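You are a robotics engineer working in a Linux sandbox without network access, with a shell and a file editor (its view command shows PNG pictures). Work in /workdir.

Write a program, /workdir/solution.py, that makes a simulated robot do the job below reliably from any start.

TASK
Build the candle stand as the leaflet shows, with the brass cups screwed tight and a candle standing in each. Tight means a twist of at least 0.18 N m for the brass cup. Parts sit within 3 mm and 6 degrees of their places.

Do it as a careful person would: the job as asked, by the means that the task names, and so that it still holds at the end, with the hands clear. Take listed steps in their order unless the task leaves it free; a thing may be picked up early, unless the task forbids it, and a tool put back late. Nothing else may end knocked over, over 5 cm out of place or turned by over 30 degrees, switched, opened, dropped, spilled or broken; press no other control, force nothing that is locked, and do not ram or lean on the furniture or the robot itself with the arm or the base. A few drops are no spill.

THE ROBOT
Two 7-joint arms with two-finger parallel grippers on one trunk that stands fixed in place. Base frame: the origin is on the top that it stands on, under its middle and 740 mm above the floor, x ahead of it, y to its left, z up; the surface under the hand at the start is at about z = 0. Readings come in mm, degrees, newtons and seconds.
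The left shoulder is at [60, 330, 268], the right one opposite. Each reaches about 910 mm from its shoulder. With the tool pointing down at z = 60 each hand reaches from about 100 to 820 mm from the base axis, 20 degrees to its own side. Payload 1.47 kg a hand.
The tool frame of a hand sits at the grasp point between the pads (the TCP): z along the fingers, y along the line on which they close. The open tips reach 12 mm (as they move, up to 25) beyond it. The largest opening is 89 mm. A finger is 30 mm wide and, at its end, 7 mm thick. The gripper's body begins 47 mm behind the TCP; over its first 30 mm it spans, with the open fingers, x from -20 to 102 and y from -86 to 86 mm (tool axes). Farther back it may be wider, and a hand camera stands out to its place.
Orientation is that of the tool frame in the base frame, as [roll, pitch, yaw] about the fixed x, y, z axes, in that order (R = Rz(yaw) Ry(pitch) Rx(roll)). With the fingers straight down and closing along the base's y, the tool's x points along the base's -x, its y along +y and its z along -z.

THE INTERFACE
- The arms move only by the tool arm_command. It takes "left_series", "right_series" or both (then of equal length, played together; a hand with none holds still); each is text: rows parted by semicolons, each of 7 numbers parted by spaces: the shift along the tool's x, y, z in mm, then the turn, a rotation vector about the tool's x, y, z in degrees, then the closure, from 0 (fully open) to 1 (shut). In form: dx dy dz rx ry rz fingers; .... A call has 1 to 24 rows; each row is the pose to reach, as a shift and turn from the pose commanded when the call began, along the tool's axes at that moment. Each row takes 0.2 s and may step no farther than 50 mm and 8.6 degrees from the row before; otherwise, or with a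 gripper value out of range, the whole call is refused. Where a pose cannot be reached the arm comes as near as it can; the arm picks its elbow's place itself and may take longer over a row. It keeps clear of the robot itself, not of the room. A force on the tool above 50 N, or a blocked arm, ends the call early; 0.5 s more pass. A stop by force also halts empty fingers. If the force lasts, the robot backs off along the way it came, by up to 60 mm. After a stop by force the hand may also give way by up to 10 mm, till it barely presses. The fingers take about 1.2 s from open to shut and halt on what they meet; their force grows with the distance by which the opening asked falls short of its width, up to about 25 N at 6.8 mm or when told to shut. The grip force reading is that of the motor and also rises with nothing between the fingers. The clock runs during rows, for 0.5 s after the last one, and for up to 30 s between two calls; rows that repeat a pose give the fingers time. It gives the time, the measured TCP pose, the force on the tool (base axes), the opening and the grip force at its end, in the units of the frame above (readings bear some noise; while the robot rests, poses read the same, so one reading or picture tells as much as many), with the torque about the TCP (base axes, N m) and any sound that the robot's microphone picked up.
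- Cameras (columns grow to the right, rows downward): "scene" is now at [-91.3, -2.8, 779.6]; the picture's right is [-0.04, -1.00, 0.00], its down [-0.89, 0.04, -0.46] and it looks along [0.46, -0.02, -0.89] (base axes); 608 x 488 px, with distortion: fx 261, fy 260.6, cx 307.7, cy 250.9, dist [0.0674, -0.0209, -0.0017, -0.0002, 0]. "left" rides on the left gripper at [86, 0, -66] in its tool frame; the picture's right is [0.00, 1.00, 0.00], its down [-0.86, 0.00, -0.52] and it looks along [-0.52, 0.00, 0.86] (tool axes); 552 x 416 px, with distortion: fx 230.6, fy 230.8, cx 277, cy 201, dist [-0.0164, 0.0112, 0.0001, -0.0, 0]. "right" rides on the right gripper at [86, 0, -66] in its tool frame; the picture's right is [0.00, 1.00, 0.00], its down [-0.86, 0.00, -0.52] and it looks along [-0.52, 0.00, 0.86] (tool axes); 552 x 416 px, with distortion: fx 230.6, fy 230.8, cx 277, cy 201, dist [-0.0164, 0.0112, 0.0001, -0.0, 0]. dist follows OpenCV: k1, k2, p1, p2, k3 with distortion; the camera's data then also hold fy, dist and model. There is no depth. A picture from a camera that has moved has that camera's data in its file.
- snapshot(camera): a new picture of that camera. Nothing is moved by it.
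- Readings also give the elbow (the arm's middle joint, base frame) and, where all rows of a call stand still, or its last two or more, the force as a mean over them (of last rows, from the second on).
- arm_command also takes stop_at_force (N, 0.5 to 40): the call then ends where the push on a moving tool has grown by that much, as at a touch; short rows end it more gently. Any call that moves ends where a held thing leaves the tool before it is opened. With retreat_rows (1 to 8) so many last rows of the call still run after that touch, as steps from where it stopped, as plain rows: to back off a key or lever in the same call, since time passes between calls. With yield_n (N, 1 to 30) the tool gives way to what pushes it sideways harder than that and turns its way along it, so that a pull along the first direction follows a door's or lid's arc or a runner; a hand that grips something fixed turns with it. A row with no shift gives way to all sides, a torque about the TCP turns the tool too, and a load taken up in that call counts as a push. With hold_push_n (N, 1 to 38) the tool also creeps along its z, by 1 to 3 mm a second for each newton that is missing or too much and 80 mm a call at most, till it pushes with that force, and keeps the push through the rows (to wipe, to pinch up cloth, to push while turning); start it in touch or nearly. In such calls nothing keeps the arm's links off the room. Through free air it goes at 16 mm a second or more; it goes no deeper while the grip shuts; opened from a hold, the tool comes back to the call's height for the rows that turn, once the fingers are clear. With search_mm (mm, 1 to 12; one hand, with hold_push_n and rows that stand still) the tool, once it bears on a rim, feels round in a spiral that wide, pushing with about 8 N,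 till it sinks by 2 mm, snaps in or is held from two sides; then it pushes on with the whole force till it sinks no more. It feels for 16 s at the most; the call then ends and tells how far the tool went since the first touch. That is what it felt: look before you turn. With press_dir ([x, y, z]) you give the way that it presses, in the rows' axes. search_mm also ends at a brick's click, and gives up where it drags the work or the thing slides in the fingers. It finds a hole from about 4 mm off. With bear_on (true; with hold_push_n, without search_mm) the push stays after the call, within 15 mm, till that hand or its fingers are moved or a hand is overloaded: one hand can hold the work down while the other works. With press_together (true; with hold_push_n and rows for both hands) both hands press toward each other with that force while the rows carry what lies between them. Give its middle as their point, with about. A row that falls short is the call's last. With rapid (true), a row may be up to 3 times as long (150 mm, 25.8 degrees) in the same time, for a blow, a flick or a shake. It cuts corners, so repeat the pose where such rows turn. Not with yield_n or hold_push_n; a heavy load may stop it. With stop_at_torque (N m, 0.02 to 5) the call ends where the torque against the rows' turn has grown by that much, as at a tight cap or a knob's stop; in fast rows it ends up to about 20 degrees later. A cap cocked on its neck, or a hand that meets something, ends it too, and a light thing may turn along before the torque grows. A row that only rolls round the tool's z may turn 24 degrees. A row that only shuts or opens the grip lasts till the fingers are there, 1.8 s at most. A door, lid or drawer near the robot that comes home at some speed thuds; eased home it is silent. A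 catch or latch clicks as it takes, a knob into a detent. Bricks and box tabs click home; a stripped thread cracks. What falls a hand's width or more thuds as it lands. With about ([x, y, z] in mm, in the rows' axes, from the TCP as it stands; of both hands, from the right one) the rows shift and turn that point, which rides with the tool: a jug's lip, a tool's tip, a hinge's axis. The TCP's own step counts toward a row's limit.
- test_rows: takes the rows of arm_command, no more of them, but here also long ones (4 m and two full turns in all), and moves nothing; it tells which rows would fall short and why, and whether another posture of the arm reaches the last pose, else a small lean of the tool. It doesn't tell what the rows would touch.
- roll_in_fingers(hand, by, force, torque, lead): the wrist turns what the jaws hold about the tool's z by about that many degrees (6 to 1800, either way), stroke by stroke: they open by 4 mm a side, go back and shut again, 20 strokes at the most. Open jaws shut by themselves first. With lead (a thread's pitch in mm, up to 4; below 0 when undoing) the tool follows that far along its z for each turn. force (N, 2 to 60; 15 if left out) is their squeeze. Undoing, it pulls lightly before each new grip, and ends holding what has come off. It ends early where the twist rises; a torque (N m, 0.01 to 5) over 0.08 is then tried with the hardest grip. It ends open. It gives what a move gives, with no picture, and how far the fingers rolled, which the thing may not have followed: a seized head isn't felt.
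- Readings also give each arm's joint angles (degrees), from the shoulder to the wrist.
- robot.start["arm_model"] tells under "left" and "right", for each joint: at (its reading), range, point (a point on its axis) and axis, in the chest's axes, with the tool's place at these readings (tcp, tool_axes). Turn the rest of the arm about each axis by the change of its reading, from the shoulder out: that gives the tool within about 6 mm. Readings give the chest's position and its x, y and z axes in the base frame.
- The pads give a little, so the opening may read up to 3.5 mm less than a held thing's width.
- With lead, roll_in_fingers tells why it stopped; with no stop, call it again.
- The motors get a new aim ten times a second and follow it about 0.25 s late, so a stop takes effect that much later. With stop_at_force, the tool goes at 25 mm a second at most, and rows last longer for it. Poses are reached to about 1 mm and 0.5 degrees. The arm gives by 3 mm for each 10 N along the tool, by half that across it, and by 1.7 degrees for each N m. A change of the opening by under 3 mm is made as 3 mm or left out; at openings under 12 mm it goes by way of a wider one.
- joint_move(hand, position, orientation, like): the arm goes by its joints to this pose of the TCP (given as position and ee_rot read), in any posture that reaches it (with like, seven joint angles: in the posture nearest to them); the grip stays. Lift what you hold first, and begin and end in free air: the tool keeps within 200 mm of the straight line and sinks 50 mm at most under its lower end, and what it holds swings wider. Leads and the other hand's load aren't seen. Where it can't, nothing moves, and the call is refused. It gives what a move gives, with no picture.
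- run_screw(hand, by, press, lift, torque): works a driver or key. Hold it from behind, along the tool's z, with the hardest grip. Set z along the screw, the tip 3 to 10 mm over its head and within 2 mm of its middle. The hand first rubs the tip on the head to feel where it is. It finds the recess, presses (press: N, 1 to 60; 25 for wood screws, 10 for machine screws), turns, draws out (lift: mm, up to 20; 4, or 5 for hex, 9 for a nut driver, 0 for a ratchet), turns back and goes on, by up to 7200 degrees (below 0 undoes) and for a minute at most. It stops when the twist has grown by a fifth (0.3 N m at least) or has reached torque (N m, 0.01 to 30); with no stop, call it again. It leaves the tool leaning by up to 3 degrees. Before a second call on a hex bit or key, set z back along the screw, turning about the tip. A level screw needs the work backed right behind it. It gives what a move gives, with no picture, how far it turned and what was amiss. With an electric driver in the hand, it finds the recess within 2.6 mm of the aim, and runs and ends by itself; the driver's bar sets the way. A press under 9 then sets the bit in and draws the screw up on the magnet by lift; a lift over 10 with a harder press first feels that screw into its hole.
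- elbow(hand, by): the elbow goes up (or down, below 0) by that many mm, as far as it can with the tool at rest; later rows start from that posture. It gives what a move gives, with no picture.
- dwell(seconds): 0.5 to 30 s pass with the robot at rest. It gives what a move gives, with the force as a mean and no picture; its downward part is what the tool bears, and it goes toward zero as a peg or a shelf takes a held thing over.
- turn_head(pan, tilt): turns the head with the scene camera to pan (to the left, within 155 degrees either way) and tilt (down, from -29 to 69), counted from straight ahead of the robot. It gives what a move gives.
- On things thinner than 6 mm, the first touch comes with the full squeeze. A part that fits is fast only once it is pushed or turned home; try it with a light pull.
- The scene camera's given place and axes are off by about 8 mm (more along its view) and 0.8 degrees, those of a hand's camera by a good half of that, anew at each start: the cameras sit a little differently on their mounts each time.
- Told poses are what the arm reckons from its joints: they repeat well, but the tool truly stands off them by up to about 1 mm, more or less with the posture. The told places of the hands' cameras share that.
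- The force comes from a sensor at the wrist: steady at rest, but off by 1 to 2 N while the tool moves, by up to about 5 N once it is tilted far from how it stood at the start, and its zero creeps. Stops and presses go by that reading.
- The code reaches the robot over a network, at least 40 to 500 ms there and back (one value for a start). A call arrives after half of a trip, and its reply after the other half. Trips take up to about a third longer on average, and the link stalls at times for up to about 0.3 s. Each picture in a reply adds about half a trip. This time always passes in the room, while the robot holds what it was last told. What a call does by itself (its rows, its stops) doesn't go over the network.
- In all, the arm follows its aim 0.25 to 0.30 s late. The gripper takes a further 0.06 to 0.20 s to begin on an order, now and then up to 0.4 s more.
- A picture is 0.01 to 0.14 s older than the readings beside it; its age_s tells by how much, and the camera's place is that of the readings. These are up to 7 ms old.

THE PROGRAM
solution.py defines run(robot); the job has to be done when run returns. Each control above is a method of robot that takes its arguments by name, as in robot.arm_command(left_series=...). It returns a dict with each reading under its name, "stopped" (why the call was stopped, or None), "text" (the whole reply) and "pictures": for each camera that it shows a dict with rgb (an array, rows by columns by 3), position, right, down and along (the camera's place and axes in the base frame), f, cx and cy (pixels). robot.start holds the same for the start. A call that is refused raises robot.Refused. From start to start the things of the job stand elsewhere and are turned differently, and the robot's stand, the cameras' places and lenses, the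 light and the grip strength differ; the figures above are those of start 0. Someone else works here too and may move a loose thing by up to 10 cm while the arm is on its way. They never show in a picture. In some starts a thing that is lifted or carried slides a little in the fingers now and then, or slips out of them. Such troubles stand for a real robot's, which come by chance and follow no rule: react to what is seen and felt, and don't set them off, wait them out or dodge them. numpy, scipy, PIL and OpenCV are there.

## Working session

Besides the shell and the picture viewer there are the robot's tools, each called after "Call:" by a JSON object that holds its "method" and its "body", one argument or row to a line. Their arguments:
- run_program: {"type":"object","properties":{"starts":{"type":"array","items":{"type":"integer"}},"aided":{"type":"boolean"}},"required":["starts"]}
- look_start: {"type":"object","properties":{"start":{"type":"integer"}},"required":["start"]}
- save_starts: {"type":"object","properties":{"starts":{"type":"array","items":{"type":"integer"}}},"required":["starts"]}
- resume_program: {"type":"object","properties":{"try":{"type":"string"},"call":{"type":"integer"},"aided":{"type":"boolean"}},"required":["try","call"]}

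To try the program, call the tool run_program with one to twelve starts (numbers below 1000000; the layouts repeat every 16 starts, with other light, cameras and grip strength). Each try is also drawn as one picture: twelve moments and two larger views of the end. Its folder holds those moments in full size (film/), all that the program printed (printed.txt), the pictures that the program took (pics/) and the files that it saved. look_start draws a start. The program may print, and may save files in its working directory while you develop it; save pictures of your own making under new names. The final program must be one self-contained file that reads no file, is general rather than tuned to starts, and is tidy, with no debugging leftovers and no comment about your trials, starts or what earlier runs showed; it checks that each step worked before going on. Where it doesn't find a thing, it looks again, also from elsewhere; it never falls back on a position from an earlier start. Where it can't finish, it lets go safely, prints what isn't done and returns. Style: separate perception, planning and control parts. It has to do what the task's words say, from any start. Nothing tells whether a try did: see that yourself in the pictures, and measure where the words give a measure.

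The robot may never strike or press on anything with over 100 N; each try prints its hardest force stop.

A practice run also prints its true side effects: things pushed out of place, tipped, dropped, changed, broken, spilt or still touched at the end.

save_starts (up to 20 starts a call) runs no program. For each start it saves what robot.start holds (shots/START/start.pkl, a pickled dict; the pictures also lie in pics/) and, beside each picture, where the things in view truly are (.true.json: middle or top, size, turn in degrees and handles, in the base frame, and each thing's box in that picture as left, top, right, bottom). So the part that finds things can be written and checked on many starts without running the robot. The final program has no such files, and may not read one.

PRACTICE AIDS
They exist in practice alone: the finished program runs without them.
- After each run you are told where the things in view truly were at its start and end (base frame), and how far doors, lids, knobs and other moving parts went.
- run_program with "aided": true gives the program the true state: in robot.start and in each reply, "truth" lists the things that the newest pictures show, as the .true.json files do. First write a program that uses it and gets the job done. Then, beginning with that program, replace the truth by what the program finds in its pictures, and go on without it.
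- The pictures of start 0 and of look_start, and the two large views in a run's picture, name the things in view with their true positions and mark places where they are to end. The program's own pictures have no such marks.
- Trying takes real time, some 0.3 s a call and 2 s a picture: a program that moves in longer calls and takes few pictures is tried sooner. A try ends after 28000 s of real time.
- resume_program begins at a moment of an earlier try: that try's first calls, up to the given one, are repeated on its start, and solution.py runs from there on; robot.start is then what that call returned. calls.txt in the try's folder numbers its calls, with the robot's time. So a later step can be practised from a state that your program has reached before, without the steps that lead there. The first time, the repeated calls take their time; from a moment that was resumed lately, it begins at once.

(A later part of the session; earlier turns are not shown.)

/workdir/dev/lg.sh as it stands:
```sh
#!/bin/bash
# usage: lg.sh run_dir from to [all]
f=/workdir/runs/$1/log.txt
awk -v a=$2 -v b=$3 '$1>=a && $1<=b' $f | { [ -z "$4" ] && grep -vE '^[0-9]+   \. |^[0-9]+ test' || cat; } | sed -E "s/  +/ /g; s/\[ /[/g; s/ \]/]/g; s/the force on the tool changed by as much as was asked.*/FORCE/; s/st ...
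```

Call:
{"method": "run_program", "body": {
  "starts": [43,21,48,49,50,51,52,54,55,56,58,60],
  "aided": true
}}

```text
start 43: the program ran to its end; ended at 1707 s after 974 calls; force stops 0; side effects: candles ball2 on the floor; picture: runs/016_start43/film.png
truly, at the start (base frame, mm): candle stand base middle [324.0, -166.0, 83.0], turned 79.0 degrees; pine knob middle [457.0, 35.0, 26.0], turned 116.0 degrees; white ball middle [475.0, -90.0, 27.0], turned -83.0 degrees; pine knob middle [429.0, 201.0, 26.0], turned 131.0 degrees; grey disc middle [131.0, -137.0, 10.0], turned 9.0 degrees; white ball middle [419.0, -371.0, 27.0], turned -19.0 degrees; grey disc middle [161.0, 28.0, 10.0], turned 50.0 degrees; pine knob middle [82.0, 119.0, 17.0], turned -28.0 degrees; white ball middle [176.0, -340.0, 19.0], turned 138.0 degrees; red candle middle [507.0, -254.0, 68.0], turned -90.0 degrees; red candle middle [507.0, -314.0, 68.0], turned -90.0 degrees; red candle middle [507.0, -374.0, 68.0], turned -90.0 degrees; brass cup middle [406.0, 108.0, 27.0], turned 12.0 degrees; brass cup middle [546.0, 55.0, 27.0], turned -69.0 degrees; brass cup middle [526.0, -167.0, 27.0], turned -173.0 degrees; candle stand work board middle [387.0, -24.0, 15.0], turned -90.0 degrees
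truly, at the end (base frame, mm): candle stand base middle [325.0, -166.0, 83.0], turned 78.0 degrees; pine knob middle [326.0, -166.0, 54.0], turned -15.0 degrees; white ball middle [305.0, -264.0, 89.0], turned -92.0 degrees; pine knob middle [304.0, -264.0, 54.0], turned 69.0 degrees; grey disc middle [131.0, -137.0, 10.0], turned 9.0 degrees; grey disc middle [325.0, -166.0, 81.0], turned 7.0 degrees; pine knob middle [345.0, -69.0, 54.0], turned -18.0 degrees; white ball middle [345.0, -68.0, 89.0], turned -106.0 degrees; red candle middle [507.0, -254.0, 68.0], turned -90.0 degrees; red candle middle [507.0, -314.0, 68.0], turned -90.0 degrees; red candle middle [507.0, -374.0, 68.0], turned -90.0 degrees; brass cup middle [406.0, 108.0, 27.0], turned 12.0 degrees; brass cup middle [546.0, 55.0, 27.0], turned -69.0 degrees; brass cup middle [526.0, -167.0, 27.0], turned -173.0 degrees; candle stand leaflet middle [682.0, -24.0, 133.0], turned -90.0 degrees; candle stand work board middle [387.0, -24.0, 15.0], turned -90.0 degrees
ABORTED
t 1707 wall 2467 cpu 245|DROP knob hover|76 the knob slipped out of the fingers|DROP ball rod|382 the ball slipped out of the fingers|595 the ball on the outer rod did not go on|742 no ball was found that a hand can take|829 no ball was found that a hand can take|917 no ball was found that a hand can take|1004 no ball was found that a hand can take|1092 no ball was found that a hand can take|1177 no ball was found that a hand can take|1264 no ball was found that a hand can take|1352 no ball was found that a hand can take|1440 no ball was found that a hand can take|1526 no ball was found that a hand can take|1611 no ball was found that a hand can take

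start 21: the program ran to its end; ended at 941 s after 613 calls; force stops 0; side effects: none; picture: runs/016_start21/film.png
truly, at the start (base frame, mm): candle stand base middle [238.0, -5.0, 83.0], turned 112.0 degrees; pine knob middle [463.0, 176.0, 26.0], turned 7.0 degrees; white ball middle [458.0, -23.0, 27.0], turned 157.0 degrees; pine knob middle [419.0, 277.0, 26.0], turned -102.0 degrees; grey disc middle [249.0, -292.0, 19.0], turned 61.0 degrees; white ball middle [552.0, -458.0, 27.0], turned 72.0 degrees; grey disc middle [144.0, 210.0, 10.0], turned -8.0 degrees; pine knob middle [199.0, 319.0, 21.0], turned 65.0 degrees; white ball middle [263.0, -417.0, 27.0], turned 162.0 degrees; red candle middle [507.0, -254.0, 68.0], turned -90.0 degrees; red candle middle [507.0, -314.0, 68.0], turned -90.0 degrees; red candle middle [507.0, -374.0, 68.0], turned -90.0 degrees; brass cup middle [526.0, -170.0, 27.0], turned -134.0 degrees; brass cup middle [482.0, 50.0, 27.0], turned -139.0 degrees; brass cup middle [530.0, -18.0, 27.0], turned -159.0 degrees; candle stand work board middle [387.0, -24.0, 15.0], turned -90.0 degrees
truly, at the end (base frame, mm): candle stand base middle [233.0, -7.0, 83.0], turned 97.0 degrees; pine knob middle [245.0, -106.0, 54.0], turned -35.0 degrees; white ball middle [245.0, -106.0, 89.0], turned 134.0 degrees; pine knob middle [221.0, 93.0, 54.0], turned -138.0 degrees; grey disc middle [233.0, -7.0, 81.0], turned 109.0 degrees; white ball middle [221.0, 93.0, 89.0], turned 138.0 degrees; grey disc middle [233.0, -7.0, 137.0], turned 5.0 degrees; pine knob middle [233.0, -7.0, 54.0], turned 4.0 degrees; white ball middle [233.0, -7.0, 109.0], turned -120.0 degrees; red candle middle [507.0, -254.0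, 68.0], turned -90.0 degrees; red candle middle [507.0, -314.0, 68.0], turned -90.0 degrees; red candle middle [507.0, -374.0, 68.0], turned -90.0 degrees; brass cup middle [221.0, 93.0, 125.0], turned 142.0 degrees; brass cup middle [244.0, -106.0, 125.0], turned 168.0 degrees; brass cup middle [148.0, 295.0, 19.0], turned -31.0 degrees
Giving up: the cup does not lie as it seemed to.
Not done: the cup on the middle rod.
Not done: the candle on the outer rod.
Not done: the candle on the outer rod.
Not done: the candle on the middle rod.
t 941 wall 1786 cpu 123|DROP knob near|92 the knob slipped out of the fingers|170 something is in the way of the knob|208 the knob does not lie as it seemed to|DROP ball near|294 the ball slipped out of the fingers|DROP cup rod|561 the cup slipped out of the fingers|690 the cup does not lie as it seemed to|693 the left hand cannot get at the cup that way|697 the left hand cannot get at the cup that way|706 the right hand cannot get at the cup that way|711 the right hand cannot get at the cup that way|711 no cup was found that a hand can take|764 the left hand cannot get at the cup that way|773 the right hand cannot get at the cup that way

start 48: the program ran to its end; ended at 876 s after 580 calls; force stops 0; side effects: none; picture: runs/016_start48/film.png
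truly, at the start (base frame, mm): candle stand base middle [306.0, 33.0, 83.0], turned -91.0 degrees; pine knob middle [441.0, 206.0, 26.0], turned 90.0 degrees; white ball middle [445.0, -123.0, 27.0], turned -44.0 degrees; pine knob middle [375.0, 378.0, 26.0], turned -29.0 degrees; grey disc middle [204.0, -231.0, 16.0], turned -90.0 degrees; white ball middle [375.0, -365.0, 27.0], turned 177.0 degrees; grey disc middle [279.0, 242.0, 19.0], turned 176.0 degrees; pine knob middle [163.0, -64.0, 17.0], turned 148.0 degrees; white ball middle [112.0, 86.0, 19.0], turned -120.0 degrees; red candle middle [509.0, -199.0, 68.0], turned -91.0 degrees; red candle middle [508.0, -259.0, 68.0], turned -91.0 degrees; red candle middle [508.0, -319.0, 68.0], turned -91.0 degrees; brass cup middle [423.0, 137.0, 27.0], turned 108.0 degrees; brass cup middle [485.0, 97.0, 27.0], turned 8.0 degrees; brass cup middle [513.0, 184.0, 27.0], turned -174.0 degrees; candle stand work board middle [391.0, 33.0, 15.0], turned -91.0 degrees
truly, at the end (base frame, mm): candle stand base middle [306.0, 33.0, 83.0], turned -91.0 degrees; pine knob middle [308.0, 133.0, 54.0], turned 101.0 degrees; white ball middle [306.0, 33.0, 109.0], turned 133.0 degrees; pine knob middle [306.0, 33.0, 54.0], turned -78.0 degrees; grey disc middle [306.0, 33.0, 137.0], turned -123.0 degrees; white ball middle [305.0, -67.0, 89.0], turned -137.0 degrees; grey disc middle [306.0, 34.0, 81.0], turned 166.0 degrees; pine knob middle [305.0, -66.0, 54.0], turned 159.0 degrees; white ball middle [307.0, 133.0, 89.0], turned 163.0 degrees; red candle middle [306.0, 33.0, 218.0], turned -57.0 degrees; red candle middle [305.0, -67.0, 178.0], turned -91.0 degrees; red candle middle [307.0, 133.0, 178.0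], turned -38.0 degrees; brass cup middle [307.0, 133.0, 125.0], turned 88.0 degrees; brass cup middle [305.0, -67.0, 125.0], turned -41.0 degrees; brass cup middle [306.0, 33.0, 165.0], turned -168.0 degrees
t 876 wall 1795 cpu 93|DROP knob rod|146 the knob slipped out of the fingers|190 the ball is not where it was|196 the ball is not where it was|DROP ball near|215 the ball slipped out of the fingers|321 the ball does not lie as it seemed to|412 the left hand did not get through (stopped in row 4 (left ha|DROP cup near|580 the cup slipped out of the fingers|DROP candle rod|675 the candle slipped out of the fingers

start 49: the program ran to its end; ended at 1702 s after 970 calls; force stops 0; side effects: none; picture: runs/016_start49/film.png
truly, at the start (base frame, mm): candle stand base middle [139.0, 16.0, 81.0], turned -107.0 degrees; pine knob middle [336.0, -111.0, 26.0], turned 5.0 degrees; white ball middle [431.0, -128.0, 27.0], turned 12.0 degrees; pine knob middle [352.0, 239.0, 26.0], turned 131.0 degrees; grey disc middle [243.0, -316.0, 19.0], turned 46.0 degrees; white ball middle [393.0, -270.0, 27.0], turned 170.0 degrees; grey disc middle [223.0, 361.0, 19.0], turned 39.0 degrees; pine knob middle [-22.0, 102.0, 17.0], turned 74.0 degrees; white ball middle [269.0, -93.0, 27.0], turned 18.0 degrees; red candle middle [457.0, -254.0, 68.0], turned -90.0 degrees; red candle middle [457.0, -314.0, 68.0], turned -90.0 degrees; red candle middle [457.0, -374.0, 68.0], turned -90.0 degrees; brass cup middle [374.0, 80.0, 27.0], turned -151.0 degrees; brass cup middle [419.0, 192.0, 27.0], turned 81.0 degrees; brass cup middle [433.0, -26.0, 27.0], turned 158.0 degrees; candle stand work board middle [337.0, -24.0, 15.0], turned -90.0 degrees
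truly, at the end (base frame, mm): candle stand base middle [168.0, 17.0, 83.0], turned -89.0 degrees; pine knob middle [168.0, 17.0, 54.0], turned 14.0 degrees; white ball middle [165.0, 117.0, 89.0], turned 44.0 degrees; pine knob middle [170.0, -83.0, 54.0], turned 68.0 degrees; grey disc middle [168.0, 17.0, 81.0], turned 118.0 degrees; white ball middle [168.0, 17.0, 109.0], turned 80.0 degrees; grey disc middle [168.0, 17.0, 137.0], turned -38.0 degrees; pine knob middle [166.0, 117.0, 54.0], turned -73.0 degrees; white ball middle [171.0, -83.0, 89.0], turned -5.0 degrees; red candle middle [170.0, -83.0, 178.0], turned -84.0 degrees; red candle middle [139.0, -22.0, 48.0], turned 91.0 degrees; red candle middle [166.0, 117.0, 178.0], turned 16.0 degrees; brass cup middle [165.0, 117.0, 125.0], turned -176.0 degrees; brass cup middle [170.0, -83.0, 125.0], turned 13.0 degrees; brass cup middle [168.0, 17.0, 165.0], turned 170.0 degrees; candle stand leaflet middle [632.0, -24.0, 133.0], turned -90.0 degrees
ABORTED
t 1702 wall 2858 cpu 205|86 the knob is not where it was|92 the knob is not where it was|DROP knob hover|112 the knob slipped out of the fingers|219 the left hand cannot get at the knob that way|357 the knob on the middle rod is not in its place|DROP disc hover|575 the disc slipped out of the fingers|DROP cup near|701 the cup slipped out of the fingers|DROP candle rod|1077 the candle slipped out of the fingers|1125 no candle was found that a hand can take|1172 no candle was found that a hand can take|1218 no candle was found that a hand can take|1265 no candle was found that a hand can take

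start 50: the program ran to its end; ended at 1701 s after 946 calls; force stops 0; side effects: none; picture: runs/016_start50/film.png
truly, at the start (base frame, mm): candle stand base middle [302.0, -74.0, 83.0], turned -90.0 degrees; pine knob middle [396.0, 72.0, 26.0], turned 129.0 degrees; white ball middle [543.0, -94.0, 27.0], turned -160.0 degrees; pine knob middle [376.0, 189.0, 26.0], turned -16.0 degrees; grey disc middle [200.0, -61.0, 15.0], turned -112.0 degrees; white ball middle [352.0, -410.0, 27.0], turned 30.0 degrees; grey disc middle [304.0, 304.0, 19.0], turned -115.0 degrees; pine knob middle [248.0, 158.0, 26.0], turned -179.0 degrees; white ball middle [95.0, -244.0, 18.0], turned -172.0 degrees; red candle middle [507.0, -304.0, 68.0], turned -90.0 degrees; red candle middle [507.0, -364.0, 68.0], turned -90.0 degrees; red candle middle [507.0, -424.0, 68.0], turned -90.0 degrees; brass cup middle [504.0, -256.0, 27.0], turned 73.0 degrees; brass cup middle [510.0, 63.0, 27.0], turned 64.0 degrees; brass cup middle [434.0, -59.0, 27.0], turned 28.0 degrees; candle stand work board middle [387.0, -74.0, 15.0], turned -90.0 degrees
truly, at the end (base frame, mm): candle stand base middle [301.0, -74.0, 83.0], turned -90.0 degrees; pine knob middle [302.0, -74.0, 54.0], turned -134.0 degrees; white ball middle [302.0, 26.0, 89.0], turned 81.0 degrees; pine knob middle [301.0, -174.0, 54.0], turned -34.0 degrees; grey disc middle [302.0, -74.0, 81.0], turned -171.0 degrees; white ball middle [302.0, -175.0, 89.0], turned -45.0 degrees; grey disc middle [302.0, -74.0, 137.0], turned -174.0 degrees; pine knob middle [302.0, 25.0, 54.0], turned 172.0 degrees; white ball middle [302.0, -74.0, 109.0], turned 157.0 degrees; red candle middle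 [507.0, -304.0, 68.0], turned -90.0 degrees; red candle middle [507.0, -364.0, 68.0], turned -90.0 degrees; red candle middle [507.0, -424.0, 68.0], turned -90.0 degrees; brass cup middle [302.0, 26.0, 125.0], turned 58.0 degrees; brass cup middle [301.0, -174.0, 125.0], turned 121.0 degrees; candle stand work board middle [387.0, -74.0, 15.0], turned -90.0 degrees; candle stand leaflet middle [682.0, -74.0, 133.0], turned -90.0 degrees
ABORTED
t 1701 wall 2685 cpu 246|DROP knob hover|77 the knob slipped out of the fingers|92 the knob is not where it was|231 the knob does not lie as it seemed to|DROP ball hover|290 the ball slipped out of the fingers|DROP cup rod|486 the cup slipped out of the fingers|772 no cup was found that a hand can take|872 no cup was found that a hand can take|972 no cup was found that a hand can take|1071 no cup was found that a hand can take|1122 no cup was found that a hand can take|1172 no cup was found that a hand can take|1268 no cup was found that a hand can take|1367 no cup was found that a hand can take

start 51: the program ran to its end; ended at 1702 s after 884 calls; force stops 0; side effects: none; picture: runs/016_start51/film.png
truly, at the start (base frame, mm): candle stand base middle [305.0, -105.0, 83.0], turned -7.0 degrees; pine knob middle [349.0, 187.0, 26.0], turned -61.0 degrees; white ball middle [473.0, -203.0, 27.0], turned 13.0 degrees; pine knob middle [375.0, 292.0, 26.0], turned 51.0 degrees; grey disc middle [205.0, -354.0, 17.0], turned 61.0 degrees; white ball middle [419.0, -403.0, 27.0], turned 9.0 degrees; grey disc middle [204.0, 47.0, 16.0], turned -61.0 degrees; pine knob middle [100.0, 43.0, 17.0], turned 153.0 degrees; white ball middle [303.0, -370.0, 27.0], turned -163.0 degrees; red candle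 middle [507.0, -254.0, 68.0], turned -90.0 degrees; red candle middle [507.0, -314.0, 68.0], turned -90.0 degrees; red candle middle [507.0, -374.0, 68.0], turned -90.0 degrees; brass cup middle [487.0, 115.0, 27.0], turned -167.0 degrees; brass cup middle [377.0, -212.0, 27.0], turned -111.0 degrees; brass cup middle [507.0, -84.0, 27.0], turned -128.0 degrees; candle stand work board middle [387.0, -24.0, 15.0], turned -90.0 degrees
truly, at the end (base frame, mm): candle stand base middle [305.0, -105.0, 83.0], turned -8.0 degrees; pine knob middle [404.0, -118.0, 54.0], turned -69.0 degrees; white ball middle [473.0, -203.0, 27.0], turned 13.0 degrees; pine knob middle [328.0, 15.0, 24.0], turned 151.0 degrees; grey disc middle [205.0, -354.0, 17.0], turned 60.0 degrees; white ball middle [419.0, -403.0, 27.0], turned 9.0 degrees; grey disc middle [204.0, 47.0, 16.0], turned -60.0 degrees; pine knob middle [206.0, -91.0, 54.0], turned 161.0 degrees; white ball middle [303.0, -370.0, 27.0], turned -163.0 degrees; red candle middle [507.0, -254.0, 68.0], turned -90.0 degrees; red candle middle [507.0, -314.0, 68.0], turned -90.0 degrees; red candle middle [507.0, -374.0, 68.0], turned -90.0 degrees; brass cup middle [487.0, 115.0, 27.0], turned -167.0 degrees; brass cup middle [377.0, -212.0, 27.0], turned -111.0 degrees; brass cup middle [507.0, -84.0, 27.0], turned -128.0 degrees; candle stand work board middle [387.0, -24.0, 15.0], turned -90.0 degrees
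ABORTED
t 1702 wall 2415 cpu 324|DROP knob rod|116 the knob slipped out of the fingers|366 no grip was found with which to seat the knob|514 no grip was found with which to seat the knob|661 no grip was found with which to seat the knob|808 no grip was found with which to seat the knob|956 no grip was found with which to seat the knob|1103 no grip was found with which to seat the knob|1252 no grip was found with which to seat the knob|1400 no grip was found with which to seat the knob|1547 no grip was found with which to seat the knob|1694 no grip was found with which to seat the knob

start 52: the program ran to its end; ended at 890 s after 577 calls; force stops 0; side effects: none; picture: runs/016_start52/film.png
truly, at the start (base frame, mm): candle stand base middle [302.0, -124.0, 83.0], turned -90.0 degrees; pine knob middle [473.0, 27.0, 26.0], turned -50.0 degrees; white ball middle [433.0, -261.0, 27.0], turned -116.0 degrees; pine knob middle [483.0, 142.0, 26.0], turned 79.0 degrees; grey disc middle [120.0, -132.0, 10.0], turned 68.0 degrees; white ball middle [440.0, -396.0, 27.0], turned 11.0 degrees; grey disc middle [241.0, 252.0, 19.0], turned -176.0 degrees; pine knob middle [196.0, -92.0, 20.0], turned -117.0 degrees; white ball middle [305.0, -519.0, 27.0], turned -44.0 degrees; red candle middle [507.0, -354.0, 68.0], turned -90.0 degrees; red candle middle [507.0, -414.0, 68.0], turned -90.0 degrees; red candle middle [507.0, -474.0, 68.0], turned -90.0 degrees; brass cup middle [499.0, -108.0, 27.0], turned -100.0 degrees; brass cup middle [439.0, -45.0, 27.0], turned 81.0 degrees; brass cup middle [549.0, -246.0, 27.0], turned -98.0 degrees; candle stand work board middle [387.0, -124.0, 15.0], turned -90.0 degrees
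truly, at the end (base frame, mm): candle stand base middle [302.0, -123.0, 83.0], turned -90.0 degrees; pine knob middle [302.0, -24.0, 54.0], turned -56.0 degrees; white ball middle [302.0, -224.0, 89.0], turned -114.0 degrees; pine knob middle [302.0, -223.0, 54.0], turned 47.0 degrees; grey disc middle [302.0, -124.0, 81.0], turned 44.0 degrees; white ball middle [301.0, -23.0, 89.0], turned -133.0 degrees; grey disc middle [302.0, -123.0, 137.0], turned 156.0 degrees; pine knob middle [302.0, -124.0, 54.0], turned -10.0 degrees; white ball middle [302.0, -124.0, 109.0], turned 28.0 degrees; red candle middle [302.0, -223.0, 178.0], turned -30.0 degrees; red candle middle [302.0, -123.0, 218.0], turned -37.0 degrees; red candle middle [302.0, -24.0, 178.0], turned 6.0 degrees; brass cup middle [302.0, -223.0, 125.0], turned -131.0 degrees; brass cup middle [302.0, -123.0, 165.0], turned 60.0 degrees; brass cup middle [302.0, -23.0, 125.0], turned 130.0 degrees
t 890 wall 1802 cpu 104|DROP knob near|73 the knob slipped out of the fingers|DROP ball hover|227 the ball slipped out of the fingers|288 the ball does not lie as it seemed to|441 the left hand did not get through (stopped in row 4 (left ha|DROP cup hover|464 the cup slipped out of the fingers|652 the cup does not lie as it seemed to|DROP candle near|807 the candle slipped out of the fingers

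start 54: the program ran to its end; ended at 852 s after 568 calls; force stops 0; side effects: none; picture: runs/016_start54/film.png
truly, at the start (base frame, mm): candle stand base middle [194.0, 23.0, 81.0], turned 66.0 degrees; pine knob middle [472.0, 65.0, 26.0], turned 88.0 degrees; white ball middle [536.0, -90.0, 27.0], turned 100.0 degrees; pine knob middle [420.0, 270.0, 26.0], turned 24.0 degrees; grey disc middle [273.0, -359.0, 19.0], turned 105.0 degrees; white ball middle [476.0, -448.0, 27.0], turned -41.0 degrees; grey disc middle [300.0, 329.0, 19.0], turned 35.0 degrees; pine knob middle [223.0, 268.0, 26.0], turned 28.0 degrees; white ball middle [142.0, -199.0, 18.0], turned -170.0 degrees; red candle middle [514.0, -249.0, 68.0], turned -90.0 degrees; red candle middle [514.0, -309.0, 68.0], turned -90.0 degrees; red candle middle [515.0, -369.0, 68.0], turned -90.0 degrees; brass cup middle [416.0, 140.0, 27.0], turned -118.0 degrees; brass cup middle [393.0, -219.0, 27.0], turned 133.0 degrees; brass cup middle [525.0, -152.0, 27.0], turned 162.0 degrees; candle stand work board middle [392.0, -20.0, 15.0], turned -90.0 degrees
truly, at the end (base frame, mm): candle stand base middle [228.0, 21.0, 83.0], turned 91.0 degrees; pine knob middle [229.0, -79.0, 54.0], turned 40.0 degrees; white ball middle [227.0, 121.0, 89.0], turned -165.0 degrees; pine knob middle [227.0, 121.0, 54.0], turned -40.0 degrees; grey disc middle [229.0, 20.0, 137.0], turned 169.0 degrees; white ball middle [230.0, -79.0, 89.0], turned -7.0 degrees; grey disc middle [228.0, 20.0, 81.0], turned -26.0 degrees; pine knob middle [229.0, 21.0, 54.0], turned -35.0 degrees; white ball middle [229.0, 20.0, 109.0], turned 163.0 degrees; red candle middle [228.0,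 21.0, 218.0], turned 18.0 degrees; red candle middle [230.0, -79.0, 178.0], turned -74.0 degrees; red candle middle [227.0, 121.0, 178.0], turned -14.0 degrees; brass cup middle [230.0, -79.0, 125.0], turned -180.0 degrees; brass cup middle [227.0, 121.0, 125.0], turned 179.0 degrees; brass cup middle [228.0, 21.0, 165.0], turned 67.0 degrees
t 852 wall 1760 cpu 75|DROP knob near|123 the knob slipped out of the fingers|DROP disc near|277 the disc slipped out of the fingers|DROP cup near|547 the cup slipped out of the fingers|DROP candle rod|649 the candle slipped out of the fingers

start 55: the program ran to its end; ended at 1058 s after 600 calls; force stops 0; side effects: none; picture: runs/016_start55/film.png
truly, at the start (base frame, mm): candle stand base middle [252.0, 76.0, 83.0], turned -90.0 degrees; pine knob middle [425.0, 155.0, 26.0], turned 6.0 degrees; white ball middle [447.0, -93.0, 27.0], turned 28.0 degrees; pine knob middle [374.0, 396.0, 26.0], turned 167.0 degrees; grey disc middle [103.0, 22.0, 10.0], turned 58.0 degrees; white ball middle [402.0, -207.0, 27.0], turned -21.0 degrees; grey disc middle [250.0, 337.0, 19.0], turned 149.0 degrees; pine knob middle [113.0, 180.0, 17.0], turned 66.0 degrees; white ball middle [62.0, -146.0, 18.0], turned 110.0 degrees; red candle middle [457.0, -154.0, 68.0], turned -90.0 degrees; red candle middle [457.0, -214.0, 68.0], turned -90.0 degrees; red candle middle [457.0, -274.0, 68.0], turned -90.0 degrees; brass cup middle [371.0, 251.0, 27.0], turned -158.0 degrees; brass cup middle [365.0, -36.0, 27.0], turned 163.0 degrees; brass cup middle [447.0, 94.0, 27.0], turned 42.0 degrees; candle stand work board middle [337.0, 76.0, 15.0], turned -90.0 degrees
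truly, at the end (base frame, mm): candle stand base middle [252.0, 73.0, 83.0], turned -90.0 degrees; pine knob middle [251.0, -26.0, 54.0], turned -11.0 degrees; white ball middle [251.0, -27.0, 89.0], turned -3.0 degrees; pine knob middle [252.0, 73.0, 54.0], turned -44.0 degrees; grey disc middle [252.0, 73.0, 137.0], turned -67.0 degrees; white ball middle [253.0, 173.0, 89.0], turned 113.0 degrees; grey disc middle [252.0, 74.0, 81.0], turned 99.0 degrees; pine knob middle [253.0, 173.0, 54.0], turned 103.0 degrees; white ball middle [251.0, 73.0, 109.0], turned 49.0 degrees; red candle middle [252.0, 73.0, 218.0], turned -46.0 degrees; red candle middle [252.0, -27.0, 178.0], turned -75.0 degrees; red candle middle [253.0, 173.0, 178.0], turned -30.0 degrees; brass cup middle [252.0, 73.0, 165.0], turned 137.0 degrees; brass cup middle [251.0, -27.0, 125.0], turned 180.0 degrees; brass cup middle [253.0, 173.0, 125.0], turned 42.0 degrees
t 1058 wall 1992 cpu 92|113 the knob is not where it was|DROP knob rod|138 the knob slipped out of the fingers|291 the knob is not where it was|DROP disc rod|516 the disc slipped out of the fingers|DROP cup hover|578 the cup slipped out of the fingers|DROP candle near|884 the candle slipped out of the fingers

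start 56: the program ran to its end; ended at 1600 s after 812 calls; force stops 0; side effects: none; picture: runs/016_start56/film.png
truly, at the start (base frame, mm): candle stand base middle [252.0, -74.0, 83.0], turned -90.0 degrees; pine knob middle [475.0, 91.0, 26.0], turned -99.0 degrees; white ball middle [422.0, -62.0, 27.0], turned -89.0 degrees; pine knob middle [328.0, 189.0, 26.0], turned -45.0 degrees; grey disc middle [150.0, -47.0, 15.0], turned -176.0 degrees; white ball middle [480.0, -495.0, 27.0], turned 154.0 degrees; grey disc middle [173.0, 268.0, 19.0], turned 144.0 degrees; pine knob middle [183.0, 124.0, 26.0], turned -34.0 degrees; white ball middle [199.0, -418.0, 27.0], turned 76.0 degrees; red candle middle [457.0, -304.0, 68.0], turned -90.0 degrees; red candle middle [457.0, -364.0, 68.0], turned -90.0 degrees; red candle middle [457.0, -424.0, 68.0], turned -90.0 degrees; brass cup middle [500.0, -205.0, 27.0], turned 9.0 degrees; brass cup middle [381.0, 49.0, 27.0], turned -92.0 degrees; brass cup middle [414.0, -137.0, 27.0], turned -37.0 degrees; candle stand leaflet middle [632.0, -74.0, 133.0], turned -90.0 degrees
truly, at the end (base frame, mm): candle stand base middle [252.0, -73.0, 83.0], turned -90.0 degrees; pine knob middle [253.0, 27.0, 54.0], turned 161.0 degrees; white ball middle [251.0, -174.0, 89.0], turned -116.0 degrees; pine knob middle [251.0, -174.0, 54.0], turned -88.0 degrees; grey disc middle [252.0, -74.0, 81.0], turned 158.0 degrees; white ball middle [253.0, 27.0, 89.0], turned -49.0 degrees; grey disc middle [252.0, -74.0, 137.0], turned 117.0 degrees; pine knob middle [253.0, -73.0, 54.0], turned 123.0 degrees; white ball middle [252.0, -73.0, 109.0], turned -88.0 degrees; red candle middle [457.0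, -304.0, 68.0], turned -90.0 degrees; red candle middle [457.0, -364.0, 68.0], turned -90.0 degrees; red candle middle [457.0, -424.0, 68.0], turned -90.0 degrees; brass cup middle [253.0, 27.0, 125.0], turned -114.0 degrees; brass cup middle [229.0, -142.0, 55.0], turned 175.0 degrees; brass cup middle [251.0, -173.0, 125.0], turned -68.0 degrees
Giving up: no cup was found that a hand can take.
Not done: the cup on the middle rod.
Not done: the candle on the outer rod.
Not done: the candle on the outer rod.
Not done: the candle on the middle rod.
t 1600 wall 2582 cpu 229|DROP knob hover|130 the knob slipped out of the fingers|300 the knob on the middle rod is not in its place|DROP ball hover|511 the ball slipped out of the fingers|DROP cup rod|674 the cup slipped out of the fingers|869 no cup was found that a hand can take|931 no cup was found that a hand can take|987 no cup was found that a hand can take|1045 no cup was found that a hand can take|1100 no cup was found that a hand can take|1158 no cup was found that a hand can take|1212 no cup was found that a hand can take|1270 no cup was found that a hand can take|1324 no cup was found that a hand can take

start 58: the program ran to its end; ended at 982 s after 645 calls; force stops 0; side effects: none; picture: runs/016_start58/film.png
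truly, at the start (base frame, mm): candle stand base middle [194.0, 25.0, 82.0], turned 138.0 degrees; pine knob middle [429.0, 17.0, 26.0], turned 177.0 degrees; white ball middle [404.0, -93.0, 27.0], turned 139.0 degrees; pine knob middle [497.0, 221.0, 26.0], turned -103.0 degrees; grey disc middle [300.0, -378.0, 19.0], turned 95.0 degrees; white ball middle [427.0, -322.0, 27.0], turned 72.0 degrees; grey disc middle [93.0, 211.0, 10.0], turned 89.0 degrees; pine knob middle [264.0, 347.0, 26.0], turned 108.0 degrees; white ball middle [152.0, -178.0, 18.0], turned -14.0 degrees; red candle middle [507.0, -254.0, 68.0], turned -90.0 degrees; red candle middle [507.0, -314.0, 68.0], turned -90.0 degrees; red candle middle [507.0, -374.0, 68.0], turned -90.0 degrees; brass cup middle [489.0, 17.0, 27.0], turned 107.0 degrees; brass cup middle [509.0, 149.0, 27.0], turned 61.0 degrees; brass cup middle [519.0, -97.0, 27.0], turned -156.0 degrees; candle stand work board middle [387.0, -24.0, 15.0], turned -90.0 degrees
truly, at the end (base frame, mm): candle stand base middle [259.0, 22.0, 83.0], turned 93.0 degrees; pine knob middle [254.0, 121.0, 54.0], turned -159.0 degrees; white ball middle [264.0, -78.0, 89.0], turned 121.0 degrees; pine knob middle [264.0, -78.0, 54.0], turned -132.0 degrees; grey disc middle [259.0, 23.0, 81.0], turned 170.0 degrees; white ball middle [259.0, 23.0, 109.0], turned -3.0 degrees; grey disc middle [259.0, 22.0, 137.0], turned 106.0 degrees; pine knob middle [258.0, 22.0, 54.0], turned 46.0 degrees; white ball middle [254.0, 122.0, 89.0], turned -25.0 degrees; red candle middle [259.0, 22.0, 218.0], turned -2.0 degrees; red candle middle [254.0, 122.0, 178.0], turned -72.0 degrees; red candle middle [264.0, -78.0, 178.0], turned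 3.0 degrees; brass cup middle [264.0, -78.0, 125.0], turned 58.0 degrees; brass cup middle [259.0, 22.0, 165.0], turned 48.0 degrees; brass cup middle [254.0, 122.0, 125.0], turned -178.0 degrees
t 982 wall 2074 cpu 82|DROP knob near|129 the knob slipped out of the fingers|DROP ball rod|251 the ball slipped out of the fingers|327 the ball does not lie as it seemed to|409 the ball on the middle rod did not go on|413 the ball does not lie as it seemed to|DROP cup near|492 the cup slipped out of the fingers|DROP candle rod|844 the candle slipped out of the fingers

start 60: the program ran to its end; ended at 1289 s after 689 calls; force stops 0; side effects: none; picture: runs/016_start60/film.png
truly, at the start (base frame, mm): candle stand base middle [268.0, 49.0, 83.0], turned 70.0 degrees; pine knob middle [406.0, 212.0, 26.0], turned -54.0 degrees; white ball middle [502.0, -103.0, 27.0], turned 44.0 degrees; pine knob middle [422.0, 327.0, 26.0], turned 106.0 degrees; grey disc middle [265.0, -305.0, 19.0], turned -170.0 degrees; white ball middle [406.0, -222.0, 27.0], turned 70.0 degrees; grey disc middle [227.0, 411.0, 19.0], turned -14.0 degrees; pine knob middle [151.0, 251.0, 17.0], turned 120.0 degrees; white ball middle [88.0, -51.0, 18.0], turned -67.0 degrees; red candle middle [512.0, -196.0, 68.0], turned -90.0 degrees; red candle middle [512.0, -256.0, 68.0], turned -90.0 degrees; red candle middle [513.0, -316.0, 68.0], turned -90.0 degrees; brass cup middle [421.0, -65.0, 27.0], turned -89.0 degrees; brass cup middle [473.0, 165.0, 27.0], turned -19.0 degrees; brass cup middle [491.0, 8.0, 27.0], turned 40.0 degrees; candle stand work board middle [391.0, 33.0, 15.0], turned -90.0 degrees
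truly, at the end (base frame, mm): candle stand base middle [268.0, 47.0, 83.0], turned 70.0 degrees; pine knob middle [234.0, -48.0, 54.0], turned -97.0 degrees; white ball middle [235.0, -47.0, 89.0], turned 24.0 degrees; pine knob middle [302.0, 141.0, 54.0], turned 78.0 degrees; grey disc middle [268.0, 46.0, 81.0], turned -72.0 degrees; white ball middle [302.0, 140.0, 89.0], turned 88.0 degrees; grey disc middle [269.0, 46.0, 137.0], turned -93.0 degrees; pine knob middle [269.0, 46.0, 54.0], turned -165.0 degrees; white ball middle [269.0, 47.0, 109.0], turned -51.0 degrees; red candle middle [234.0, -48.0, 178.0], turned -80.0 degrees; red candle middle [303.0, 140.0, 178.0], turned -65.0 degrees; red candle middle [268.0, 47.0, 218.0], turned -146.0 degrees; brass cup middle [234.0, -47.0, 125.0], turned -126.0 degrees; brass cup middle [302.0, 141.0, 125.0], turned -64.0 degrees; brass cup middle [268.0, 47.0, 165.0], turned -20.0 degrees
t 1288 wall 2361 cpu 94|76 the knob is not where it was|DROP knob near|145 the knob slipped out of the fingers|295 the knob on the middle rod did not go on|DROP disc rod|451 the disc slipped out of the fingers|DROP cup rod|768 the cup slipped out of the fingers|791 the left hand did not get through (stopped in row 4 (left ha|896 the left hand did not get through (None)|905 the left hand did not get through (None)|911 something is in the way of the cup|922 something is in the way of the cup|DROP candle rod|1175 the candle slipped out of the fingers
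```

```bash
cd /workdir; cat dev/lv.sh; W=230 dev/lv.sh 016_start51 116 520 | grep -v "track\|rod-check\|best q" | cut -c1-200 | head -70
```

```text
#!/bin/bash
# compact log view
W=${W:-220} /workdir/dev/lg.sh "$@" | sed -E 's/base\[[^]]*\] y[-0-9]* T0//' | grep -vE "^[0-9]+ pic [0-9]+ [lr] *$|track|rod-check|stroke"
116 SETBACK the knob slipped out of the fingers
135 pic 27 r  cup[377, -212, 27] y-111 T0
138 pic 28 r  cup[377, -212, 27] y-111 T0
143 pic 29 r  cup[377, -212, 27] y-111 T0
165 find_stand [0.82, 0.82] [305.3 -103.1 35.9] 0.4
165 WORLD stand [305.3 -103.1 37.] tilt 0.0 missing [] knob[386 -541 14] T105 q0.92 knob[102 44 17] T0 q0.91 ball[420 -401 27] T0 q0.99 ball[304 -368 27] T0 q0.99 ball[474 -201 26] T0 q0.97 disc[206 -
165 FETCH knob [101.5 44.5 17.1] tilt 0 right cost 9.6 lean 15 pitch 15 [7.8 0. 10.9] 
179 pic 36 r  knob[100, 43, 17] y153 T0
179 refit knob [99.4 44.5 17.] [-2.1 0. -0.] tilt 0/0 e 0.93 q 0.97
182 pic 37 r  knob[100, 43, 17] y153 T0
182 refit knob [99.3 44.8 17.1] [-0.1 0.2 0.] tilt 0/0 e 0.91 q 0.94
193 pic 38 r  knob[207, -91, 218] y160 T0
193 held knob [7.3 -0.3 11.1] [-0.4 -0.3 -0.] pitch 15.1/12.4 q 0.74 at [206. -89.6 217.7] w 34.7 34.7
196 pic 39 r  knob[206, -91, 158] y161 T3
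196 held knob [7.8 -0.7 10.6] [0.5 -0.4 -0.5] pitch 12.4/11.8 q 0.81 at [205.7 -89.1 158.4] w 34.7 34.7
200 caught at -0.8
203 engage 6.2
203 pic 40 r  knob[205, -92, 127] y161 T3
203 held knob [7.4 -0.7 10.6] [-0.4 0.1 0.] pitch 11.8/11.6 q 0.82 at [204.7 -90.6 126.9] w 34.7 34.7
203 off [0.8 0.5]
206 lower: rest 53.6 of 66.0 True
211 lower: rest -0.0 of 66.0 False
214 pic 41 r  knob[206, -91, 54] y161 T0
214 SEATED knob on the outer rod 0.2
215 FETCH knob [385.9 -541. 13.9] tilt 105 right cost 28.7 lean 0 pitch 105 [-8.2 0. 15.2] 
223 pic 42 r  knob[386, -541, 15] y-169 T105
223 refit knob [386.4 -541. 13.9] [0.6 -0. 0.] tilt 105/107 e 0.78 q 0.82
225 pic 43 r  knob[386, -541, 15] y-169 T105
225 refit knob [386.6 -541.4 13.9] [0.1 -0.4 0.] tilt 107/104 e 0.84 q 0.78
234 pic 44 r  knob[384, -541, 216] y-169 T105
234 held knob [-7.4 -0.2 14.4] [1.1 -0.2 -1.4] pitch 104.6/108.8 q 1.00 at [384.2 -540.1 215.8] w 36.3 36.3
255 FETCH knob [328.6 17.6 24.3] tilt 105 right cost 26.5 lean 0 pitch 105 [0. 0. 15.1] rough
264 pic 45 r  knob[328, 16, 24] y151 T105
264 refit knob [327.4 17.6 24.3] [-1.2 0. -0.] tilt 105/110 e 0.98 q 0.97
266 pic 46 r  knob[328, 16, 24] y151 T105
266 refit knob [327.6 17.3 24.3] [0.2 -0.3 0.] tilt 110/108 e 0.96 q 0.97
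275 pic 47 r  knob[328, 16, 215] y152 T105
275 held knob [1.3 -0.2 14.6] [1.3 -0.2 -1.] pitch 104.8/104.4 q 0.94 at [327.8 18.1 215.8] w 36.3 36.3
293 FETCH knob [327.9 18. 24.4] tilt 105 right cost 26.5 lean 0 pitch 105 [0. -0. 15.1] rough
301 pic 48 r  knob[328, 15, 24] y151 T105
301 refit knob [326.8 16.6 24.4] [-1.1 -1.4 -0.] tilt 105/109 e 0.98 q 0.95
304 pic 49 r  knob[328, 15, 24] y151 T105
304 refit knob [326.8 16.2 24.4] [-0.1 -0.5 -0.] tilt 109/108 e 0.95 q 0.98
311 pic 50 r  knob[327, 16, 215] y151 T105
311 held knob [2.3 -0.1 14.] [1.9 -0.1 -1.] pitch 104.8/104.2 q 0.92 at [327.4 18. 216.6] w 36.3 36.3
329 FETCH knob [328. 18.1 24.4] tilt 105 right cost 26.5 lean 0 pitch 105 [0. 0. 15.1] rough
337 pic 51 r  knob[327, 15, 24] y151 T105
337 refit knob [326.2 16.7 24.4] [-1.7 -1.4 -0.] tilt 105/109 e 0.97 q 0.97
340 pic 52 r  knob[327, 15, 24] y151 T105
340 refit knob [326.3 16.5 24.4] [0.1 -0.3 0.] tilt 109/108 e 0.96 q 0.98
348 pic 53 r  knob[326, 15, 215] y151 T105
348 held knob [1.6 -0.3 14.1] [1.5 -0.3 -1.2] pitch 105.0/103.8 q 0.93 at [326.5 17.7 215.8] w 36.3 36.3
366 SETBACK no grip was found with which to seat the knob
366 FETCH knob [328.1 18. 24.4] tilt 105 right cost 26.4 lean 0 pitch 105 [0. 0. 15.1] rough
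374 pic 54 r  knob[328, 15, 24] y151 T105
374 refit knob [327. 16.3 24.4] [-1. -1.7 -0.] tilt 105/109 e 0.98 q 0.97
376 pic 55 r  knob[328, 15, 24] y151 T105
376 refit knob [327.1 16.1 24.4] [0. -0.2 0.] tilt 109/108 e 0.95 q 0.97
384 pic 56 r  knob[327, 16, 214] y151 T105
384 held knob [1.9 -0.4 14.1] [2.1 -0.4 -1.2] pitch 105.0/104.0 q 0.91 at [327.1 18.4 215.2] w 36.3 36.3
403 FETCH knob [328. 18.2 24.4] tilt 105 right cost 26.5 lean 0 pitch 105 [0. -0. 15.1] rough
411 pic 57 r  knob[327, 16, 24] y150 T105
411 refit knob [326.4 16.8 24.4] [-1.6 -1.4 -0.] tilt 105/109 e 0.98 q 0.97
414 pic 58 r  knob[327, 16, 24] y150 T105
414 refit knob [326.5 17. 24.4] [0.1 0.2 0.] tilt 109/108 e 0.95 q 0.97
422 pic 59 r  knob[326, 16, 215] y150 T105
422 held knob [1.1 -0.7 13.8] [1.5 -0.7 -1.7] pitch 105.0/104.2 q 0.95 at [326.2 18. 216.8] w 36.3 36.3
440 FETCH knob [327.9 18.3 24.3] tilt 105 right cost 26.5 lean 0 pitch 105 [0. -0. 15.1] rough
448 pic 60 r  knob[328, 15, 24] y150 T105
448 refit knob [326.9 16.8 24.3] [-1. -1.5 -0.] tilt 105/109 e 0.97 q 0.97
```

```bash
cd /workdir; grep -h "did not get through" runs/016_start*/log.txt | cut -c1-330; for s in 48 52; do grep -B7 "did not get through" runs/016_start$s/log.txt | cut -c1-210; done
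```

```text
412 SETBACK the left hand did not get through (stopped in row 4 (left hand): the held thing left the tool; the commanded pose is now the measured one)
441 SETBACK the left hand did not get through (stopped in row 4 (left hand): the held thing left the tool; the commanded pose is now the measured one)
791 SETBACK the left hand did not get through (stopped in row 4 (left hand): the held thing left the tool; the commanded pose is now the measured one)
896 SETBACK the left hand did not get through (None)
905 SETBACK the left hand did not get through (None)
405   . 255 arm_c l [422.5, 137.3, 104.1] w 46.7 F [0.7, 0.6, -0.1] q [ 26   0   2 139   0  41  -2] 
405   pic 75 l base[306, 33, 83] y-91 T0 cup[423, 137, 27] y108 T0
405 refit cup [422.7 136.8  27.1] [ 0.1 -0.6  0.1] tilt 0/0 e 0.92 q 0.99
408   . 257 arm_c l [423.0, 136.8, 50.1] w 46.7 F [0.7, 0.3, 0.0] q [ 26   8   2 141   0  31  -2] {'stop_at_force': 6}
409   . 258 arm_c l [422.9, 136.9, 50.5] w 28.2 F [0.8, 0.7, 1.6] q [ 26   8   2 141   0  31  -2] 
410   . 259 arm_c l [422.1, 136.9, 104.9] w 28.2 F [0.9, 0.3, -1.2] q [ 26   0   2 139   0  41  -2] 
412   . 260 arm_c l [422.6, 137.0, 199.1] w 0.0 F [0.8, 0.4, 0.1] q [ 25  -9   2 132   0  57  -2]  stopped in row 4 (left hand): the held thing left the tool; the commanded pose is now the measured one
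412 SETBACK the left hand did not get through (stopped in row 4 (left hand): the held thing left the tool; the commanded pose is now the measured one)
433 refit cup [438.  -44.1  27.3] [-0.1 -0.1  0. ] tilt 0/0 e 0.90 q 0.90
435   . 267 arm_c l [438.8, -44.3, 105.5] w 47.3 F [-0.8, 0.4, 0.7] q [ 43  20   2 112  -1  48   0] 
435   pic 84 l base[302, -124, 83] y-90 T0 cup[439, -45, 27] y81 T0
435 refit cup [438.  -44.3  27.4] [-0.1 -0.2  0. ] tilt 0/0 e 0.93 q 0.99
438   . 269 arm_c l [438.3, -44.1, 50.2] w 46.7 F [-0.7, 0.1, 0.6] q [ 43  26   2 114  -1  40   1] {'stop_at_force': 6}
440   . 270 arm_c l [438.3, -44.0, 50.2] w 28.4 F [-0.3, 0.3, 0.7] q [ 43  26   2 114  -1  40   1] 
441   . 271 arm_c l [438.0, -44.0, 105.0] w 0.0 F [-1.0, 0.3, 0.4] q [ 42  20   2 112  -1  48   1]  stopped in row 4 (left hand): the held thing left the tool; the commanded pose is now the measured one
441 SETBACK the left hand did not get through (stopped in row 4 (left hand): the held thing left the tool; the commanded pose is now the measured one)
```

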